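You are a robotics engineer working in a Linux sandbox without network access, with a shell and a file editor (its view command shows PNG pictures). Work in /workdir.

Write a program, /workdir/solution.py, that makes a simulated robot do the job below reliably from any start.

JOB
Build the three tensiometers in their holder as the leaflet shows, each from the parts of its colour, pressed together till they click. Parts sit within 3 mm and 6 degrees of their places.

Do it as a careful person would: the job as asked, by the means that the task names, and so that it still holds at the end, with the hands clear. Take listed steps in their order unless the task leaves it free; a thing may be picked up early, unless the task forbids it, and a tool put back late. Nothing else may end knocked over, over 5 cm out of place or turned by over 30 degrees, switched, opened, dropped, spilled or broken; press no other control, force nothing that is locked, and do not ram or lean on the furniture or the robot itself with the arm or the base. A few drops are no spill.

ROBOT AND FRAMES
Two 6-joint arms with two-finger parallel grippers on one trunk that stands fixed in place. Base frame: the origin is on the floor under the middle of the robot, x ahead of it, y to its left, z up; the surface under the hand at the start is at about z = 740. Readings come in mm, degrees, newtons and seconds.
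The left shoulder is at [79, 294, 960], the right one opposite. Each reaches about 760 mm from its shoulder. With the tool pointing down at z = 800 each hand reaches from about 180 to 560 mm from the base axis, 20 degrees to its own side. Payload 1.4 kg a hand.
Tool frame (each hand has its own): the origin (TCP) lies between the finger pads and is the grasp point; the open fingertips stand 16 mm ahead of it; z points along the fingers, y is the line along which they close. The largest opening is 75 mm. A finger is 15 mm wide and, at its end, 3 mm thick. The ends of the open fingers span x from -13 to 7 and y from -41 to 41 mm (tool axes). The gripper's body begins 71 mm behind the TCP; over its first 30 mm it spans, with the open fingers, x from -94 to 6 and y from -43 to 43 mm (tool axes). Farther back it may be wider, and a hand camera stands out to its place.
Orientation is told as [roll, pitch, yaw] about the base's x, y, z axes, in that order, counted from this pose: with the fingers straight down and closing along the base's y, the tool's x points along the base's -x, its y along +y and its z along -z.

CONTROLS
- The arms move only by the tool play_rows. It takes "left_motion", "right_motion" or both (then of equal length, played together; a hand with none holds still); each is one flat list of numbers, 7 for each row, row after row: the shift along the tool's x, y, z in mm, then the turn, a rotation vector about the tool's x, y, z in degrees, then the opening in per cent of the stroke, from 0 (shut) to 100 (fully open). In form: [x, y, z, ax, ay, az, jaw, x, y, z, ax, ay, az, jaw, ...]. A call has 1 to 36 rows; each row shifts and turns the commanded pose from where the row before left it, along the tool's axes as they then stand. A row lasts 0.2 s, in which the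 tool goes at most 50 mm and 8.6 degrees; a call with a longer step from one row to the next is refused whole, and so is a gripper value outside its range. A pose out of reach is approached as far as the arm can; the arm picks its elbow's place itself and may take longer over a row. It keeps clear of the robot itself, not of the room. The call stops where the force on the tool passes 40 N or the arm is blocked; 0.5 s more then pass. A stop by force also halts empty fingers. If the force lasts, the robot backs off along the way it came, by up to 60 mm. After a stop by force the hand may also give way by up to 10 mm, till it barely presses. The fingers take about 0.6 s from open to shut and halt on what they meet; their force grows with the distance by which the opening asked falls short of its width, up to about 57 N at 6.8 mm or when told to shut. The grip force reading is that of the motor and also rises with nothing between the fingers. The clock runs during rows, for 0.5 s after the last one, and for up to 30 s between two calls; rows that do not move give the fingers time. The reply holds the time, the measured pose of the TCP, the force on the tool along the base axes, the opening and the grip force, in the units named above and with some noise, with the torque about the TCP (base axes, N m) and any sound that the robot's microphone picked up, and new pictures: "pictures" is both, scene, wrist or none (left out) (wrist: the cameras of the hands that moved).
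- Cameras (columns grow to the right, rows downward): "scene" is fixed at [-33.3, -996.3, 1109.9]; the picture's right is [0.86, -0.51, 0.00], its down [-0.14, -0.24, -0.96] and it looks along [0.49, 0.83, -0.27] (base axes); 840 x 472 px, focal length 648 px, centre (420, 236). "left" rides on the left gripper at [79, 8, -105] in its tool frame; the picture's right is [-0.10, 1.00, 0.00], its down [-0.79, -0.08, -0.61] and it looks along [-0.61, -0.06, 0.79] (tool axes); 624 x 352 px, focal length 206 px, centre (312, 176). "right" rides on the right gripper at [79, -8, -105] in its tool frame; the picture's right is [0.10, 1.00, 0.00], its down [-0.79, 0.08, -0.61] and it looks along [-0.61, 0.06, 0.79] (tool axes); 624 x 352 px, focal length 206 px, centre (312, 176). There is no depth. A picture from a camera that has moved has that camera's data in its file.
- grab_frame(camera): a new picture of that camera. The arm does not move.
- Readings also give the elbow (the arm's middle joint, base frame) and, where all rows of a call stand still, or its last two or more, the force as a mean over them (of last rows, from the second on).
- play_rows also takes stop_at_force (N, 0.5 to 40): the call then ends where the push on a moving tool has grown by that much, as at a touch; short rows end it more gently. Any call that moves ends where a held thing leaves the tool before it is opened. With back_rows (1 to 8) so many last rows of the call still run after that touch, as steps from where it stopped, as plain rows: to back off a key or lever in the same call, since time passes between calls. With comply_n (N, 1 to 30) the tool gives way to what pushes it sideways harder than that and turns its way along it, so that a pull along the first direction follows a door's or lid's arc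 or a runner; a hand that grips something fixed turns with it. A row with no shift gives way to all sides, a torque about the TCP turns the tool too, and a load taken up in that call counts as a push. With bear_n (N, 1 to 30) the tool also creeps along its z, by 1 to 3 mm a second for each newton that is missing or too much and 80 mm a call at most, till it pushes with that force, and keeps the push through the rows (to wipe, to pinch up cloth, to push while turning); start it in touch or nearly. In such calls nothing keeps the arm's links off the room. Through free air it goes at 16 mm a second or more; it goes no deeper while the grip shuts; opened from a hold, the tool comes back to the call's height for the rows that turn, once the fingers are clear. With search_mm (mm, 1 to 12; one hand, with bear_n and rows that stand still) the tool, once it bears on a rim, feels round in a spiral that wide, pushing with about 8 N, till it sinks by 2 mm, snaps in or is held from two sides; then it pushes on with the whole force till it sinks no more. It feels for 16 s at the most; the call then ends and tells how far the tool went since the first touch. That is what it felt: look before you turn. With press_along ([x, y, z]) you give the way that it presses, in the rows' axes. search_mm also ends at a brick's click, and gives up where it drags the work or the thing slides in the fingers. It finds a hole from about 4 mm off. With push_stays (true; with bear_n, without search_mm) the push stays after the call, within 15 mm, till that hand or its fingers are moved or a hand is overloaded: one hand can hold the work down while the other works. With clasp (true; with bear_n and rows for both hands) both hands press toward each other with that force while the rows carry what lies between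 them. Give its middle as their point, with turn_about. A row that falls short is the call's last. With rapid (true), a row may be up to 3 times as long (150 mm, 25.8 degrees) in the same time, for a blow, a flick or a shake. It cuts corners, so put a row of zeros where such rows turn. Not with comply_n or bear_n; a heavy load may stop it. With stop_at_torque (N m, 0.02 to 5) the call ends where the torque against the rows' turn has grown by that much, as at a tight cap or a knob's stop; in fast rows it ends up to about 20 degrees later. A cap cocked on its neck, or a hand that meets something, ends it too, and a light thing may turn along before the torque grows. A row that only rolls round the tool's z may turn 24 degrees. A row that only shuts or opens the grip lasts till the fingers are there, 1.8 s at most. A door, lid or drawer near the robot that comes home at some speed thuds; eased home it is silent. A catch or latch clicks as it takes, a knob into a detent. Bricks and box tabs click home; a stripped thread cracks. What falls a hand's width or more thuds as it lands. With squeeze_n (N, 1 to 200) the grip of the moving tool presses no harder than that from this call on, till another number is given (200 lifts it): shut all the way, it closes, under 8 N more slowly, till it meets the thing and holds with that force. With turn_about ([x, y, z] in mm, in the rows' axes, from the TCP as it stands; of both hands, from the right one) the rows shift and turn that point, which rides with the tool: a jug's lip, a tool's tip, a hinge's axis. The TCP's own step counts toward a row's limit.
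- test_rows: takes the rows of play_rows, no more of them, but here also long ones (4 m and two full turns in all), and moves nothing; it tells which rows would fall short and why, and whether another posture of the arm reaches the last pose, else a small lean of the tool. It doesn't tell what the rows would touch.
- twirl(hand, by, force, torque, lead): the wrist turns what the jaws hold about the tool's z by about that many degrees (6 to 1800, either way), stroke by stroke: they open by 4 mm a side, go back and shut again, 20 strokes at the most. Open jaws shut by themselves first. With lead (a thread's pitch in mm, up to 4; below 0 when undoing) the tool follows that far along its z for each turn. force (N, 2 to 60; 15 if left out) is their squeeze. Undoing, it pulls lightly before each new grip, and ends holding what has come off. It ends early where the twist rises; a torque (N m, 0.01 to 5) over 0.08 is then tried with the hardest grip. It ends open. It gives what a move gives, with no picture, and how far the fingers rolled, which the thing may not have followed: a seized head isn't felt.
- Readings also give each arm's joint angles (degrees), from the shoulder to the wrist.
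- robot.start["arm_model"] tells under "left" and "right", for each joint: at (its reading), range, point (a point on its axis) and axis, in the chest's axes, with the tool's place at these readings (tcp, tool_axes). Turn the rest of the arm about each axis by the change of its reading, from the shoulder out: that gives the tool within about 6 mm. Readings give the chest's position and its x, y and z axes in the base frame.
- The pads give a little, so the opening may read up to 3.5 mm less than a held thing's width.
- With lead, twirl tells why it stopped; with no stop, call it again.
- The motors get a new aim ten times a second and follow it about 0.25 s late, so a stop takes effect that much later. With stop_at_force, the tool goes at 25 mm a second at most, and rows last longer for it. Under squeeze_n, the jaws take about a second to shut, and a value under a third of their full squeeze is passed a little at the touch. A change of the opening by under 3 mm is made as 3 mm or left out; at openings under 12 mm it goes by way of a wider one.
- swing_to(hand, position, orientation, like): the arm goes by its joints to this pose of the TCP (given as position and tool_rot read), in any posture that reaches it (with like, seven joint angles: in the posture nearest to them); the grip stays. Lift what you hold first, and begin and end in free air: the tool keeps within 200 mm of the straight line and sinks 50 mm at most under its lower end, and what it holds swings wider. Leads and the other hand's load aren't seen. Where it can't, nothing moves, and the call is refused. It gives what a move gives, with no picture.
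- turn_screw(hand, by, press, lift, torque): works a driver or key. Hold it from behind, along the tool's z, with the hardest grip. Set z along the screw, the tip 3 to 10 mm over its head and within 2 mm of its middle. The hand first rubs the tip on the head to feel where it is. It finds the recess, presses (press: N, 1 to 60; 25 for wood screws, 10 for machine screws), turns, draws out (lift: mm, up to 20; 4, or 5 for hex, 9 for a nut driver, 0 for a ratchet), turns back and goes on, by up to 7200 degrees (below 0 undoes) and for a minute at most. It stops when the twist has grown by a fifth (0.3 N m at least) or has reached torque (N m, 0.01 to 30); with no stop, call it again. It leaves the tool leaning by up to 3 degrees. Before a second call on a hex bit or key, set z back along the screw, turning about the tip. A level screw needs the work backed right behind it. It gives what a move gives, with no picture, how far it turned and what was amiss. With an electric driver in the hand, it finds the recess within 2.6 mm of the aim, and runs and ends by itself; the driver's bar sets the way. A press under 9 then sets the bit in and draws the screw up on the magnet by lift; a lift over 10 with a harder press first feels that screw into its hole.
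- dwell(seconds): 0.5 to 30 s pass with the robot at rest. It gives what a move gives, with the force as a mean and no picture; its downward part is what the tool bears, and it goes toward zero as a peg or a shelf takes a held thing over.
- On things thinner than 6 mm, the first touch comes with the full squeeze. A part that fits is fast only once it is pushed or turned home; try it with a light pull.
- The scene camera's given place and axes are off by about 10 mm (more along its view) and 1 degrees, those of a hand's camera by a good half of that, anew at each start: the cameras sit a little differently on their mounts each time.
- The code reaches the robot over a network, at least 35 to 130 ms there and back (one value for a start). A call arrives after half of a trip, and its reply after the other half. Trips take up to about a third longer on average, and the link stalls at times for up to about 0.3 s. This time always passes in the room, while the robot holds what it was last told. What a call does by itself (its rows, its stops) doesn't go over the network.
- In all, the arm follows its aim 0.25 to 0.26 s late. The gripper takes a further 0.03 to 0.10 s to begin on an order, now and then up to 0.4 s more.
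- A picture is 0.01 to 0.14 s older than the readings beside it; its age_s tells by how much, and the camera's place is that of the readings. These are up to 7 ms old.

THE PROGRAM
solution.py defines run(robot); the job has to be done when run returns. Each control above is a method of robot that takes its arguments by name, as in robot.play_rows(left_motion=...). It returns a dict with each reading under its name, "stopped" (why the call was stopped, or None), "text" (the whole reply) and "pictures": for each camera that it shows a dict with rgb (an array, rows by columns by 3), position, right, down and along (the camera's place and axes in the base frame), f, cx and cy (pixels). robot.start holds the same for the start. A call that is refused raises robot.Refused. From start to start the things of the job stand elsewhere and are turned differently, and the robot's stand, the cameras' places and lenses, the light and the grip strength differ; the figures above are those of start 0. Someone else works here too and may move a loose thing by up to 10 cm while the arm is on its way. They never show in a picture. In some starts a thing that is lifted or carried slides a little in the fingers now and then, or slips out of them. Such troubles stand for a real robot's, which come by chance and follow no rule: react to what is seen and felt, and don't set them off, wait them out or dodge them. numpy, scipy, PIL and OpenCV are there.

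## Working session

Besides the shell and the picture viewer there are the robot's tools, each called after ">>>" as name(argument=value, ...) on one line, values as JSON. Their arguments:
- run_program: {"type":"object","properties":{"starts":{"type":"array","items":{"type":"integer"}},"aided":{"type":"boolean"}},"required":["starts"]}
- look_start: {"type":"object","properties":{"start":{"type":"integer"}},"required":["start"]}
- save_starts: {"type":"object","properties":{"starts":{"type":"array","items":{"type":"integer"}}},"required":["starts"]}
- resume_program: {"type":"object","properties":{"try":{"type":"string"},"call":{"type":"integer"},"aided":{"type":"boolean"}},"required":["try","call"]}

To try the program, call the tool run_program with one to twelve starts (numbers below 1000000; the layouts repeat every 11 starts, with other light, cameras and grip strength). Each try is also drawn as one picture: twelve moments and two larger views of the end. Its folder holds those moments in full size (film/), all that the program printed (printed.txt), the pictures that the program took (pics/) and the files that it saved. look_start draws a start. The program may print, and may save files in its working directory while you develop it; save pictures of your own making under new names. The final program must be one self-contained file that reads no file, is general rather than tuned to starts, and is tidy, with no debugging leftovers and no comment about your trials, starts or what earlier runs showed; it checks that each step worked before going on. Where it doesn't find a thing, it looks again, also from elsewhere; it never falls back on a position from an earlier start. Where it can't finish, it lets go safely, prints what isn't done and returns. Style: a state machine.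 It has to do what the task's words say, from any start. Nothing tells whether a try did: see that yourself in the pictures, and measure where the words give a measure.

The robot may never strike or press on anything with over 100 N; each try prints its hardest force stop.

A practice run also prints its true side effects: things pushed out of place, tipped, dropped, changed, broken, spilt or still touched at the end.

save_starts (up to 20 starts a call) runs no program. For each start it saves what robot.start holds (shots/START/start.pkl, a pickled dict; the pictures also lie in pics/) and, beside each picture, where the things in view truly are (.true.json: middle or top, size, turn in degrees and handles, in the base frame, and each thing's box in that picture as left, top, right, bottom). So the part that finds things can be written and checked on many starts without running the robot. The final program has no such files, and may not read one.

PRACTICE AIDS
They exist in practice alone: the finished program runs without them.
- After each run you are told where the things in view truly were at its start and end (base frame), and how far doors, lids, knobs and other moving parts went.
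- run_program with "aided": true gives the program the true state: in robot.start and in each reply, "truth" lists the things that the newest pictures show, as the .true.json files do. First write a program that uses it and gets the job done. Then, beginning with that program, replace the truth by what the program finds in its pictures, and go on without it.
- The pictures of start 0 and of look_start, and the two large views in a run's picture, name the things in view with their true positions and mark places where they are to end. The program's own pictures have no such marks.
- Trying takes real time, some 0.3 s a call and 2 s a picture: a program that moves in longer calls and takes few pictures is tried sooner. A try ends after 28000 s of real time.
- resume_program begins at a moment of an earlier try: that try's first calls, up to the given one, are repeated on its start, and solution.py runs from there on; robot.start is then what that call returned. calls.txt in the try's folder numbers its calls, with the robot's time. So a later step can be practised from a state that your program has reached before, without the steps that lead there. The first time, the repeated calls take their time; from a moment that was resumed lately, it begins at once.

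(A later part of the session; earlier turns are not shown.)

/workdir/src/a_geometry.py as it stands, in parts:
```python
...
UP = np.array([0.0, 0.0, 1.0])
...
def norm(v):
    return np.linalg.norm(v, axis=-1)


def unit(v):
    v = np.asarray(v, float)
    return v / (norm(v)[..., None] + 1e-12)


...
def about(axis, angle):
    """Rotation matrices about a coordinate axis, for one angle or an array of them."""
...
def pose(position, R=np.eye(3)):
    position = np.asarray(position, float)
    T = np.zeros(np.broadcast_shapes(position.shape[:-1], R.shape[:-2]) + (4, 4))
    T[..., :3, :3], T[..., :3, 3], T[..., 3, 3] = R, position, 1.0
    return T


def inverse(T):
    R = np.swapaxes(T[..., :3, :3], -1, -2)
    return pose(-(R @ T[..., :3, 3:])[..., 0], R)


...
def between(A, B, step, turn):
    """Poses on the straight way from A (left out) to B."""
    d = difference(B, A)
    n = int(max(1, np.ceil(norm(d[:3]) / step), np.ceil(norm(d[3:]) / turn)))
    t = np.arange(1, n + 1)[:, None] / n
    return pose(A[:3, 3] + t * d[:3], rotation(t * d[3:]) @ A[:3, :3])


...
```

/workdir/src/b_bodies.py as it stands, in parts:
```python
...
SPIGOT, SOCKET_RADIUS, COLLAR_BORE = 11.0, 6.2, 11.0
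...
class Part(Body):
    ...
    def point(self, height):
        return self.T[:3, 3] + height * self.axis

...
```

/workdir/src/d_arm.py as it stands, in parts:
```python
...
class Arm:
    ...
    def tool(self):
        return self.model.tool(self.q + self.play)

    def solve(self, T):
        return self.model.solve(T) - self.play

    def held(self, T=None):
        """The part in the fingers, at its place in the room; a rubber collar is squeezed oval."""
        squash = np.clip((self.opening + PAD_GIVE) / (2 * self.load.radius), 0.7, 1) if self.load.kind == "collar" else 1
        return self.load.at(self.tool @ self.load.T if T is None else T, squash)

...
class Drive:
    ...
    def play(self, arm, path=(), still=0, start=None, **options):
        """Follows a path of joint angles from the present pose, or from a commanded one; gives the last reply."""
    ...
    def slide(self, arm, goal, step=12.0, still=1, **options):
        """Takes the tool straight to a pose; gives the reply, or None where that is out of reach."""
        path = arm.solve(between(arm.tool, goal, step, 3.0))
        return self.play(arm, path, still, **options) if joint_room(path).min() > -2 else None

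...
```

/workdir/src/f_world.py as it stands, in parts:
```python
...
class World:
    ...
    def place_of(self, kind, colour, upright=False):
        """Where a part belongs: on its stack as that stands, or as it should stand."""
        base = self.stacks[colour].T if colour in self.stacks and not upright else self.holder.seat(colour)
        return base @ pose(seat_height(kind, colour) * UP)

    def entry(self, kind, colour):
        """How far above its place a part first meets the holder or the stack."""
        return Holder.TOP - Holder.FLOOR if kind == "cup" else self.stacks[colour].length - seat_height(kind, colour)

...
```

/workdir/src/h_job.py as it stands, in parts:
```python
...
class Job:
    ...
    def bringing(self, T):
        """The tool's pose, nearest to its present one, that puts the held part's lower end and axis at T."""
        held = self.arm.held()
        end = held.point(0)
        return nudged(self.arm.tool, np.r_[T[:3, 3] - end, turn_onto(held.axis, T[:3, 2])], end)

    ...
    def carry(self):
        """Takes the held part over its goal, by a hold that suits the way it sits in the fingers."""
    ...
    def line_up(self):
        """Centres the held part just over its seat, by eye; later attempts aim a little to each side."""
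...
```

```bash
cd /workdir && awk '/^\[258 /,/^\[39[0-9] /' runs/024_start3/printed.txt | cut -c1-150 | grep -v '^   look [0-9]*$' | awk '/push/{n++; if(n%3!=2) next} {print}' | head -70
```

```text
[258 403s r407] choose 
[258 403s r407] approach drip collar at [321. 111. 745.] t0 left lean 45 h13 cost 0.8 open 56 -> STACK
   look 50 target [82 82] c [320.4 111.2 745.4] t0.2
   look 51 target [70 70] c [320.6 111.2 745.4] t0.2
[264 416s r415] grasp 
   look 52 load 0.75 d [ 2.  -0.2  1.1  1.2] lean 46
[267 421s r419] carry w 40.5
[268 425s r423] line_up 
   look 53 target [62 77] c [ 512.7 -109.1  839.8] t0.1 load 0.88 d [ 1.5 -0.2  0.7 -0.4] lean 45
   look 54 target [ 84 108] c [ 512.8 -109.2  839.8] t0.3 load 0.88 d [ 1.4 -0.   0.7 -0.9] lean 44
[272 430s r429] thread 
      push 73.5 0N h 79.1 [ 4.6 -3.1 -0.4 -1.3 -1.4 -0.1] [ 3. -4.  4.]  
      push 73.5 0N h 78.7 [ 2.6 -3.3 -0.2 -0.7 -0.8 -0.2] [ 2. -2.  3.]  
      push 73.5 0N h 78.9 [ 3.4 -3.  -0.3 -1.  -0.9  0.3] [-2.  3.  2.]  
      push 73.5 0N h 79.1 [ 3.5 -2.6 -0.3 -0.9 -0.9  0.1] [ 4. -4.  4.]  
      push 73.5 0N h 79.2 [ 3.7 -2.8 -0.3 -0.9 -0.9 -0.1] [ 5. -4.  3.]  
      push 73.5 0N h 79.0 [ 3.7 -2.7 -0.3 -0.9 -1.   0. ] [ 3. -3.  3.]  
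      push 73.5 0N h 79.1 [ 4.2 -3.4 -0.4 -1.2 -1.3  0. ] [ 5. -4.  4.]  
      push 73.5 0N h 78.4 [ 1.5 -1.3 -0.2 -0.3 -0.7  0. ] [1. 0. 3.]  
      push 73.5 0N h 79.1 [ 3.9 -2.3 -0.3 -0.8 -1.  -0.1] [ 4. -3.  2.]  
      push 73.5 0N h 78.5 [ 3.1 -3.5 -0.3 -1.  -1.2 -0.1] [ 2. -1.  3.]  
      push 73.5 0N h 78.8 [ 2.9 -3.7 -0.3 -0.9 -1.1  0. ] [ 5. -3.  3.]  
      push 73.5 0N h 77.1 [ 4.  -2.  -0.3 -0.8 -0.9  0.2] [ 4. -3.  3.]  
      push 73.5 0N h 78.5 [ 5.2 -4.2 -0.4 -1.2 -1.3  0.1] [ 5. -4.  4.]  
[312 474s r475] try_again 
[313 476s r476] carry w 41.2
[314 476s r477] line_up 
   look 55 target [72 86] c [ 512.9 -109.2  839.7] t0.3 load 0.86 d [ 1.3 -0.2  0.7 -3.1] lean 42
   look 56 target [ 88 108] c [ 512.9 -108.9  839.7] t0.3 load 0.82 d [ 1.3 -0.1  0.7 -2.9] lean 42
[321 484s r485] thread 
      push 83.0 0N h 88.1 [ 3.3 -3.5 -0.3 -1.  -1.1 -0.1] [ 3. -4.  4.]  
   look 57 target [92 99] c [ 512.9 -108.6  839.7] t0.4 load 0.79 d [0. 0. 0. 0.] lean 31
[325 491s r493] leave 
   look 58 target [65 97] c [ 512.8 -109.2  839.7] t0.6
   check 11/58 [ 0.5 -0.   5.1] 0.9
   look 59 target [65 89] c [ 512.7 -108.9  839.7] t0.4
   check 14/53 [0.2 0.7 7.1] 1.9
   look 60 target [69 96] c [ 513.3 -108.7  839.7] t0.8
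   check 14/70 [-0.2  0.   0.3] 2.2
   look 61 target [21 67] c [ 513.3 -108.7  839.7] t0.8
[336 516s r511] choose 
[336 516s r511] search ['drip collar']
[384 674s r657] choose 
[384 674s r657] search ['drip collar']
[390 693s r670] choose 
```

```bash
cd /workdir && awk '/^\[216 /,/^\[38[0-9] /' runs/024_start1/printed.txt | cut -c1-150 | grep -v '^   look [0-9]*$' | awk '/push 12[01]|push 11[0-9]/{ if($2>118) next} {print}' | cut -c4-125 | head -60
```

```text
6 553s r544] choose 
6 553s r544] search ['drip collar']
6 553s r545] choose 
6 553s r545] approach drip collar at [278. -47. 746.] t0 right lean 38 h13 cost 1.0 open 56 -> STACK
look 73 target [87 87] c [277.6 -47.1 745.7] t0.1
look 74 target [70 70] c [278.  -46.7 745.7] t0.2
2 561s r551] grasp 
look 75 load 0.75 d [0. 0. 0. 0.] lean 40
5 566s r556] carry w 38.9
6 570s r559] line_up 
look 76 target [42 55] c [ 508.8 -208.1  859.7] t1.6 load 0.88 d [ 0.  0.  0. -0.] lean 37
look 77 target [45 69] c [ 508.6 -208.1  859.7] t1.7 load 0.90 d [ 0.2 -0.3 -0.2  0. ] lean 37
2 577s r567] thread 
   push 123.0 0N h 123.2 [ 1.1  0.2  0.  -0.   0.  -0.3] [-3. -1. -2.]  
   push 113.5 0N h 117.7 [ 5.9  1.7 -0.1  0.4 -1.5 -0.3] [2. 0. 4.]  
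   push 123.0 0N h 121.6 [ 1.1 -0.3  0.   0.  -0.2 -0.3] [ 0.  1. -2.]  
   push 123.0 0N h 123.8 [-0.3  0.3 -0.   0.  -0.1  0.1] [-1. -0. -0.]  
   push 113.5 0N h 119.0 [ 2.7  0.7 -0.1  0.2 -1.1  0. ] [ 2. -0.  4.]  
   push 123.0 0N h 123.4 [-0.6  0.6 -0.   0.  -0.1  0.1] [-6. -2. -4.]  
   push 123.0 0N h 123.4 [ 0.2 -0.2  0.  -0.1  0.  -0. ] [ 0.  0. -2.]  
   push 113.5 0N h 119.0 [ 4.8  0.4 -0.1  0.2 -1.5 -0.1] [4. 1. 4.]  
   push 123.0 0N h 123.2 [ 0.2 -0.2 -0.  -0.1 -0.1 -0. ] [-1. -1. -1.]  
   push 123.0 0N h 124.0 [-0.1 -0.4 -0.  -0.  -0.2  0.1] [6. 0. 2.]  
   push 113.5 0N h 118.8 [ 4.1  0.6 -0.1  0.2 -1.4  0.1] [3. 1. 4.]  
   push 123.0 0N h 123.1 [-0.2 -0.4 -0.  -0.1 -0.1 -0. ] [-2. -0. -3.]  
   push 123.0 0N h 124.0 [ 0.5  0.6 -0.  -0.1 -0.2 -0.1] [-2. -0. -2.]  
   push 113.5 0N h 118.7 [ 4.5  1.5 -0.1  0.2 -1.3 -0. ] [-2. -1.  2.]  
   push 123.0 0N h 123.3 [ 0.6  0.2  0.  -0.2  0.2 -0.1] [-2. -0. -2.]  
   push 123.0 0N h 123.0 [-0.8 -0.2 -0.   0.   0.  -0. ] [2. 0. 1.]  
   push 113.5 0N h 118.8 [ 3.9  1.5 -0.1  0.3 -1.4  0. ] [2. 1. 4.]  
   push 123.0 0N h 122.4 [-0.4 -0.1 -0.   0.  -0.1 -0.1] [-1.  0. -3.]  
   push 123.0 0N h 123.6 [ 0.3  0.3 -0.   0.  -0.1 -0. ] [2. 0. 0.]  
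   push 113.5 0N h 118.4 [ 4.9  0.3 -0.1  0.3 -1.2  0.2] [-6. -1. -0.]  
   push 123.0 0N h 122.8 [ 0.1 -0.5  0.   0.1  0.1  0.2] [ 0. -1. -1.]  
   push 123.0 0N h 124.6 [ 0.2  0.8 -0.   0.1  0.   0. ] [-2. -2. -1.]  
   push 113.5 0N h 118.9 [ 2.8  1.5 -0.1  0.2 -0.9 -0.1] [ 0. -0.  4.]  
   push 123.0 0N h 124.1 [ 0.5  0.5 -0.   0.  -0.1 -0. ] [-2.  0. -2.]  
   push 123.0 0N h 122.3 [-1.   0.2  0.  -0.   0.2 -0.1] [4. 2. 0.]  
   push 113.5 0N h 118.3 [ 4.2  1.8 -0.1  0.3 -1.3 -0.1] [2. 1. 4.]  
   push 123.0 0N h 121.8 [-0.7  0.1 -0.  -0.   0.1 -0.1] [ 0. -0. -2.]  
   push 123.0 0N h 124.5 [ 0.5 -0.1 -0.   0.  -0.2 -0.2] [-4. -1. -2.]  
   push 113.5 0N h 118.7 [ 3.7  0.6 -0.1  0.2 -1.1 -0.2] [3. 1. 4.]  
   push 123.0 0N h 124.2 [ 0.8  0.5 -0.  -0.  -0.2 -0.1] [-2. -1. -1.]  
   push 123.0 0N h 121.6 [-0.7 -0.8  0.   0.2  0.3  0.2] [3. 1. 0.]  
   push 113.5 0N h 118.2 [ 4.1  0.9 -0.1  0.5 -1.1  0.2] [ 0. -0.  4.]  
   push 123.0 0N h 122.2 [-0.8 -0.4  0.   0.2  0.2  0.3] [-1. -0. -2.]  
   push 123.0 0N h 124.1 [ 0.3  0.  -0.  -0.1 -0.2 -0.1] [-3. -1. -2.]  
   push 113.5 0N h 118.7 [ 4.4  1.1 -0.1  0.1 -1.4 -0.1] [2. 0. 5.]  
   push 123.0 0N h 123.4 [ 0.3 -0.3  0.  -0.2 -0.1 -0.1] [-1. -1. -2.]  
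   push 123.0 0N h 121.9 [ 0.3  0.7 -0.  -0.1 -0.  -0.1] [4. 1. 1.]  
   push 113.5 0N h 118.0 [ 5.9  1.6 -0.2  0.3 -1.9 -0.2] [4. 1. 4.]  
   push 123.0 0N h 122.4 [ 0.   0.2 -0.  -0.  -0.3 -0.1] [ 0. -0. -2.]  
   push 137.0 0N h 136.6 [ 0.5  0.5 -0.   0.  -0.3 -0. ] [ 4.  1. -1.]  
2 623s r615] try_again 
3 624s r616] carry w 41.1
4 625s r617] line_up 
look 78 target [42 57] c [ 507.2 -209.4  859.7] t1.9 load 0.90 d [-0.2 -0.3 -0.3 -2.8] lean 34
look 79 target [56 77] c [ 507.3 -209.   859.6] t1.7 load 0.84 d [-0.2 -0.4 -0.3 -2.9] lean 34
1 633s r625] thread 
   push 123.0 0N h 122.8 [ 0.3 -0.1  0.  -0.1 -0.1 -0.2] [6. 2. 2.]  
```

```bash
cd /workdir && cat > /tmp/exp.py <<'E'
import io,contextlib
def truth(name,near):
    c=[t for t in S['truth'] if t['name']==name]
    t=min(c,key=lambda t:norm(np.array(t['centre'])-near)); return t['centre'],t['tilt']
st=job.choose
with contextlib.redirect_stdout(io.StringIO()):
    while st.__name__!='thread': st=st()
arm=job.arm; w=job.world; kind,colour=job.todo[0]; entry=w.entry(kind,colour); sh=entry-SPIGOT
def path(way,dx,dy):
    seat=w.place_of(kind,colour); Y=arm.tool[:3,1]; X=unit(np.cross(Y,seat[:3,2])); Y=np.cross(seat[:3,2],X)
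    F=pose(carry(seat,sh*UP),np.c_[X,Y,seat[:3,2]]); level=job.bringing(F); on=inverse(F)@level
    Ts=[F@pose([x+dx,dy,z],about(1,-t))@pose([10.7,0,0])@on for t,x,z in way]
    return F,np.concatenate([between(a,b,2.5,3.0) for a,b in zip([arm.tool]+Ts,Ts)])
HOOK=[(0,-10.7,4),(18,-12.9,2),(18,-12.9,-3.5),(18,-7.5,-3.5),(9,-7.5,-3.5),(0,-7.5,-4.5),(0,-10.7,-9)]
PLAIN=[(0,-10.7,4),(0,-10.7,-8)]
for dx,dy in [(0,0),(1.5,0),(-1.5,0),(0,1.5),(0,-1.5),(2,1),(-2,-1),(3,-1),(-3,1)]:
  for name,way in (('plain',PLAIN),('hook',HOOK)):
    with contextlib.redirect_stdout(io.StringIO()): job.line_up()
    t=(truth('drip collar',arm.held().centre),truth('shaft',w.stacks[colour].centre+30*UP),'lean %.1f'%w.stacks[colour].tilt)
    F,Ts=path(way,dx,dy); r=job.drive.play(arm,arm.solve(Ts),still=1)
    p=carry(inverse(F),arm.held().point(0))
    print(name,(dx,dy),p,'IN' if p[2]<-5 else '--','w',arm.opening,'ag %.2f'%arm.load_agreement,t,r['stopped'] or '')
    job.drive.slide(arm,job.bringing(F@pose([0,0,17])),4)
E
echo /workdir/runs/024_start1/ck_0216.pkl > /tmp/resume
```

```text
(no output)
```

>>> resume_program(try="024_start1", call=216, aided=true)

```text
start 1: the program ran to its end; ended at 781 s after 130 calls; force stops 0; side effects: tm collar0 is still touched; picture: runs/025_start1/film.png
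truly, at the start (base frame, mm): ceramic cup middle [487.0, 44.0, 778.0], turned 62.0 degrees; drip collar middle [301.0, 23.0, 746.0], turned 11.0 degrees; ceramic cup middle [550.0, 353.0, 778.0], turned -140.0 degrees; drip collar middle [578.0, -290.0, 746.0], turned -93.0 degrees; ceramic cup middle [335.0, 32.0, 778.0], turned 125.0 degrees; drip collar middle [393.0, -143.0, 746.0], turned -31.0 degrees; shaft middle [444.0, -136.0, 751.0], turned -173.0 degrees; sight tube middle [575.0, -485.0, 753.0], turned 102.0 degrees; vacuum gauge middle [357.0, -571.0, 757.0], turned -76.0 degrees; shaft middle [535.0, 193.0, 807.0], turned -97.0 degrees; sight tube middle [410.0, -246.0, 753.0], turned 31.0 degrees; vacuum gauge middle [569.0, -197.0, 757.0], turned 155.0 degrees; shaft middle [545.0, 274.0, 827.0], turned -97.0 degrees; sight tube middle [358.0, -364.0, 753.0], turned -112.0 degrees; vacuum gauge middle [283.0, -340.0, 757.0], turned -113.0 degrees; cup rack middle [491.0, 199.0, 757.0], turned -97.0 degrees
truly, at the end (base frame, mm): ceramic cup middle [487.0, 44.0, 778.0], turned 62.0 degrees; drip collar middle [517.0, -204.0, 978.0], turned -34.0 degrees; drip collar middle [578.0, -290.0, 746.0], turned -93.0 degrees; ceramic cup middle [515.0, -205.0, 790.0], turned 87.0 degrees; drip collar middle [393.0, -143.0, 746.0], turned -31.0 degrees; shaft middle [444.0, -136.0, 751.0], turned -173.0 degrees; sight tube middle [575.0, -485.0, 753.0], turned 102.0 degrees; vacuum gauge middle [357.0, -571.0, 757.0], turned -76.0 degrees; shaft middle [535.0, 193.0, 807.0], turned -97.0 degrees; sight tube middle [410.0, -246.0, 753.0], turned 31.0 degrees; vacuum gauge middle [569.0, -197.0, 757.0], turned 155.0 degrees; shaft middle [515.0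, -205.0, 893.0], turned -148.0 degrees; sight tube middle [358.0, -364.0, 753.0], turned -112.0 degrees; vacuum gauge middle [283.0, -340.0, 757.0], turned -113.0 degrees; leaflet middle [745.0, -136.0, 873.0], turned -96.0 degrees; peg board middle [460.0, -425.0, 750.0], turned -90.0 degrees
plain (0, 0) [ 5.9 -0.5 -1.1] -- w 40.9 ag 0.88 (([507.0, -200.0, 980.0], 2), ([512.0, -202.0, 893.0], 2), 'lean 1.8') 
hook (0, 0) [ 0.5 -1.9 -8.9] IN w 40.9 ag 0.88 (([506.0, -203.0, 979.0], 2), ([511.0, -203.0, 893.0], 2), 'lean 1.9') 
plain (1.5, 0) [ 0.8 -0.4 -6.8] IN w 40.9 ag 0.90 (([513.0, -205.0, 978.0], 1), ([516.0, -205.0, 893.0], 0), 'lean 0.3') 
hook (1.5, 0) [  1.2   0.1 -10.7] IN w 40.9 ag 0.90 (([513.0, -206.0, 981.0], 0), ([516.0, -205.0, 893.0], 0), 'lean 0.0') 
plain (-1.5, 0) [ 6.4  0.5 -0.8] -- w 40.9 ag 0.90 (([514.0, -204.0, 980.0], 0), ([515.0, -204.0, 893.0], 0), 'lean 0.4') 
hook (-1.5, 0) [-2.  -0.2 -9.4] IN w 40.9 ag 0.86 (([512.0, -206.0, 979.0], 0), ([515.0, -205.0, 893.0], 0), 'lean 0.2') 
plain (0, 1.5) [-0.7  2.  -7.6] IN w 40.9 ag 0.86 (([514.0, -205.0, 979.0], 1), ([515.0, -205.0, 893.0], 0), 'lean 0.6') 
hook (0, 1.5) [-0.8  1.  -9.6] IN w 40.9 ag 0.86 (([514.0, -204.0, 980.0], 1), ([515.0, -205.0, 893.0], 0), 'lean 0.8') 
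plain (0, -1.5) [ 1.8 -1.7 -5.3] IN w 40.9 ag 0.86 (([515.0, -204.0, 979.0], 1), ([515.0, -205.0, 893.0], 0), 'lean 0.9') 
hook (0, -1.5) [-0.6 -1.5 -8.8] IN w 40.9 ag 0.86 (([513.0, -204.0, 978.0], 0), ([515.0, -205.0, 893.0], 0), 'lean 0.3') 
plain (2, 1) [ 1.6  1.7 -5.7] IN w 40.9 ag 0.86 (([513.0, -205.0, 979.0], 0), ([515.0, -205.0, 893.0], 0), 'lean 0.5') 
hook (2, 1) [ 1.4  0.8 -9.2] IN w 40.9 ag 0.83 (([514.0, -205.0, 980.0], 0), ([515.0, -205.0, 893.0], 0), 'lean 0.3') 
plain (-2, -1) [-1.8 -0.4 -6.3] IN w 40.9 ag 0.86 (([515.0, -205.0, 980.0], 0), ([515.0, -205.0, 893.0], 0), 'lean 0.7') 
hook (-2, -1) [ -2.8  -1.6 -10.3] IN w 40.5 ag 0.82 (([513.0, -204.0, 980.0], 1), ([515.0, -205.0, 893.0], 0), 'lean 0.7') 
plain (3, -1) [ 7.5 -0.5 -2.9] -- w 40.4 ag 0.86 (([513.0, -205.0, 980.0], 1), ([515.0, -205.0, 893.0], 0), 'lean 0.6') 
hook (3, -1) [  1.7  -0.1 -10.2] IN w 40.4 ag 0.80 (([511.0, -205.0, 976.0], 12), ([515.0, -205.0, 893.0], 0), 'lean 0.7') 
plain (-3, 1) [-3.5  1.2 -8.3] IN w 40.4 ag 0.85 (([518.0, -204.0, 978.0], 1), ([515.0, -205.0, 893.0], 0), 'lean 1.4') 
hook (-3, 1) [-2.7  1.4 -8.6] IN w 40.4 ag 0.85 (([516.0, -205.0, 978.0], 1), ([515.0, -205.0, 893.0], 0), 'lean 1.0') 
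END real 528 calls 346
```

```bash
cd /workdir && rm /tmp/exp.py; awk '/^\[19[0-9] /,/^\[234 /' runs/024_start3/printed.txt | cut -c1-130 | head -50; echo; awk '/^\[45[0-9] /,/^\[471 /' runs/024_start0/printed.txt | cut -c1-130 | tail -22;  awk '/^\[105 /,/^\[155 /' runs/024_start0/printed.txt | cut -c1-130 | tail -n +6 | head -24
```

```text
[190 312s r315] enter 
      push 6.7 0N h 7.9 [-0.2  0.1 -0.  -0.2 -0.2 -0. ] [ 2. -2.  1.]  
      push 2.9 0N h 6.0 [-0.6 -0.6 -0.1 -0.3 -0.3 -0.1] [0. 0. 0.]  
      push 1.0 0N h 3.0 [-0.4 -0.2 -0.  -0.2 -0.3 -0. ] [-0. -0.  1.]  
      push 0.0 0N h 2.7 [-0.4 -0.3 -0.  -0.2 -0.3 -0. ] [-2.  2.  1.]  
      push 0.0 2N h -0.5 [-0.7  0.3 -0.  -0.  -0.   0. ] [-1.  1. -0.]  
[195 317s r321] press 
      push 0.0 6N h -2.3 [-1.2  0.4  0.   0.3  0.3 -0.2] [-5.  5.  1.]  
      push 0.0 10N h -4.3 [-1.6  1.4  0.1  0.6  0.4 -0.1] [ 2. -4.  7.]  
      push 0.0 14N h -6.8 [-2.7  1.7  0.1  1.   1.  -0.1] [-2.  2.  8.]  
      push 0.0 18N h -8.4 [-2.7  3.5  0.1  1.   0.9 -0.1] [ 3. -3. 14.]  
      push 0.0 22N h -12.3 [-3.7  4.2  0.1  1.7  1.6 -0. ] [ 0. -0. 14.]  
      push 0.0 26N h -14.3 [-4.7  5.3  0.1  2.1  1.9 -0. ] [ 3. -3. 18.]  
      push 0.0 30N h -1.8 [ 1.4 -3.2 -0.1 -0.7 -0.4 -0.1] [-3.  4.  4.]  stopped in row 2 (left hand): the arm was blocked; the co
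[202 324s r331] leave 
   look 36 target [13 13] c [ 513.8 -204.1  790.1] t0.3
   check 80/84 [-0.4  0.5  1.2] 0.8
[205 328s r335] choose 
[205 328s r335] approach blue shaft at [ 514. -204.  894.] t1 right lean 15 h120 cost 0.8 open 34 -> STACK
   look 37 target [72 84] c [ 513.5 -203.8  893.1] t0.6
   look 38 target [73 89] c [ 513.7 -203.5  892.8] t0.6
[211 341s r344] grasp 
   look 39 load 0.78 d [-0.6 -0.4 -0.5  0.3] lean 15
[214 345s r348] carry w 19.0
[215 346s r349] line_up 
   look 40 target [41 42] c [ 513.9 -204.   790.3] t1.4 load 0.75 d [-0.4 -0.6 -0.4  0.3] lean 15
   look 41 target [30 30] c [ 514.1 -203.9  790.3] t1.3 load 0.75 d [ 0.1 -0.8 -0.4  0.6] lean 15
[221 353s r356] enter 
      push 6.7 0N h 5.4 [-0.2  0.   0.   0.1  0.3  0.1] [6. 1. 1.]  
      push 0.4 0N h 0.1 [0.1 0.  0.  0.1 0.3 0.1] [-3. -2. -2.]  
[223 355s r359] press 
      push 0.0 4N h -1.0 [-1.1  0.1 -0.  -0.3  0.  -0.1] [-5. -2. -1.]  
      push 0.0 8N h -1.3 [-0.8 -0.8 -0.  -0.2  0.1 -0.1] [4. 0. 7.]  
      push 0.0 12N h -1.8 [-0.4 -0.5 -0.  -0.3  0.3  0.2] [5. 2. 8.]  
      push 0.0 16N h -2.8 [-0.8 -0.7 -0.  -0.5  0.4  0.1] [-2. -0.  9.]  
      push 0.0 20N h -3.3 [-0.9 -1.1 -0.  -0.5  0.4  0.1] [-2. -0. 13.]  
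      push 0.0 24N h -4.0 [-0.9 -0.8 -0.  -0.6  0.5  0.1] [-2. -1. 15.]  
      push 0.0 28N h -5.2 [-1.9 -0.6 -0.1 -0.5  0.7  0.1] [-2. -0. 17.] snap 
[230 362s r365] leave 
      push 0.0 0N h -1.0 [-0.9  0.3 -0.  -0.2  0.   0.1] [ 3. -0.  0.]  
   look 42 target [15 15] c [ 514.6 -203.5  790.3] t0.9
   check 65/84 [-0.8 -0.6 -1. ] 0.5
[234 368s r371] choose 

[455 697s r693] enter 
      push 6.8 0N h 7.3 [-1.6 -0.2  0.  -0.   0.3 -0. ] [-0. -1.  1.]  
      push 2.3 0N h 3.9 [ 0.4 -0.3 -0.   0.1 -0.1  0. ] [-1.  0.  2.]  
      push 0.0 0N h 3.4 [ 2.3  0.3 -0.1  0.2 -0.7  0. ] [-0.  0.  3.]  
      push 0.0 2N h 2.9 [ 2.3  1.7 -0.1  0.1 -0.9  0. ] [ 2. -1.  3.]  
      push 0.0 4N h 2.2 [ 1.6  0.3 -0.1  0.  -0.8 -0. ] [-1.  0.  3.]  
[460 702s r700] press 
      push 0.0 8N h 0.1 [-0.2  0.5 -0.   0.1 -0.1 -0.1] [-1.  1.  7.]  
      push 0.0 12N h -2.2 [-1.1  0.1  0.1  0.   0.4 -0.1] [-1.  0. 11.]  
      push 0.0 16N h -3.5 [-1.3 -0.3  0.1  0.2  0.7 -0.1] [-0.  0. 14.]  
      push 0.0 20N h -6.8 [-4.5 -1.   0.2 -0.1  1.5 -0. ] [-0.  1. 17.]  
      push 0.0 24N h -11.6 [-7.5 -1.8  0.4 -0.2  2.7 -0. ] [ 2.  1. 19.]  
      push 0.0 28N h -13.0 [-8.  -2.1  0.4 -0.3  2.9 -0. ] [ 3.  2. 22.]  
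      push 0.0 32N h -13.7 [-8.8 -2.4  0.5 -0.3  3.4  0.1] [ 4.  2. 26.]  
      push 0.0 36N h 1.8 [ 5.6  0.8 -0.2  0.7 -1.4 -0.1] [1. 1. 3.]  stopped in row 2 (right hand): the arm was blocked; the comma
[468 710s r713] leave 
   look 79 target [66 72] c [ 516.  -208.6  859.4] t0.8
   check 70/89 [3.9 0.8 2.8] 0.7
[471 714s r717] choose 
   look 20 load 0.62 d [-0.1  0.2  0.2 -0.9] lean 59
[113 213s r211] carry w 22.9
[114 216s r215] line_up 
   look 21 load 0.61 d [ 0.   0.2  0.3 -0.4] lean 60
   look 22 load 0.61 d [ 0.   0.2  0.4 -0.5] lean 59
[120 223s r223] enter 
      push 28.0 0N h 32.1 [ 0.1 -1.3 -0.  -0.1 -0.1 -0. ] [1. 0. 2.]  
      push 27.1 0N h 30.5 [ 0.3 -1.1 -0.  -0.  -0.1 -0. ] [-3.  4.  0.]  
      push 25.5 0N h 29.6 [ 0.1 -1.7 -0.  -0.  -0.1 -0.1] [-4.  3. -1.]  
      push 24.6 2N h 28.1 [ 0.3 -1.1 -0.   0.  -0.1 -0. ] [-0. -0.  3.]  
      push 23.1 4N h 26.5 [ 0.8 -0.8 -0.   0.  -0.3  0. ] [ 3. -4.  2.]  
      push 21.5 4N h 25.3 [ 1.1 -1.5 -0.  -0.  -0.4  0.1] [-1.  3.  2.]  
      push 20.3 6N h 22.8 [ 1.1 -1.4 -0.1 -0.2 -0.5  0. ] [ 3. -4.  2.]  
      push 17.8 6N h 21.1 [ 1.1 -1.3 -0.1 -0.2 -0.6  0. ] [ 4. -3.  2.]  
      push 16.1 6N h 20.2 [ 1.1 -1.2 -0.1 -0.3 -0.6  0. ] [ 2. -2.  3.]  
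      push 20.2 0N h 24.4 [ 2.2 -2.6 -0.1 -0.4 -0.7  0.2] [ 0.  0. -2.]  
      push 38.0 0N h 39.8 [ 0.9 -0.4  0.   0.2 -0.1  0.3] [ 4. -4. -1.]  
[131 234s r235] line_up 
   look 23 load 0.61 d [ 0.  -0.   0.4 -0.5] lean 59
   look 24 load 0.61 d [ 0.1 -0.2  0.3 -0.4] lean 60
[138 241s r244] enter 
      push 28.0 0N h 30.0 [ 0.3  0.3 -0.  -0.3 -0.2 -0.4] [-2.  4.  2.]  
      push 25.0 0N h 28.8 [ 1.3 -1.4 -0.1 -0.6 -0.5 -0.4] [ 7. -8. -1.]  
      push 23.8 2N h 25.8 [ 1.4 -0.8 -0.1 -0.5 -0.5 -0.3] [-5.  6.  2.]  
```

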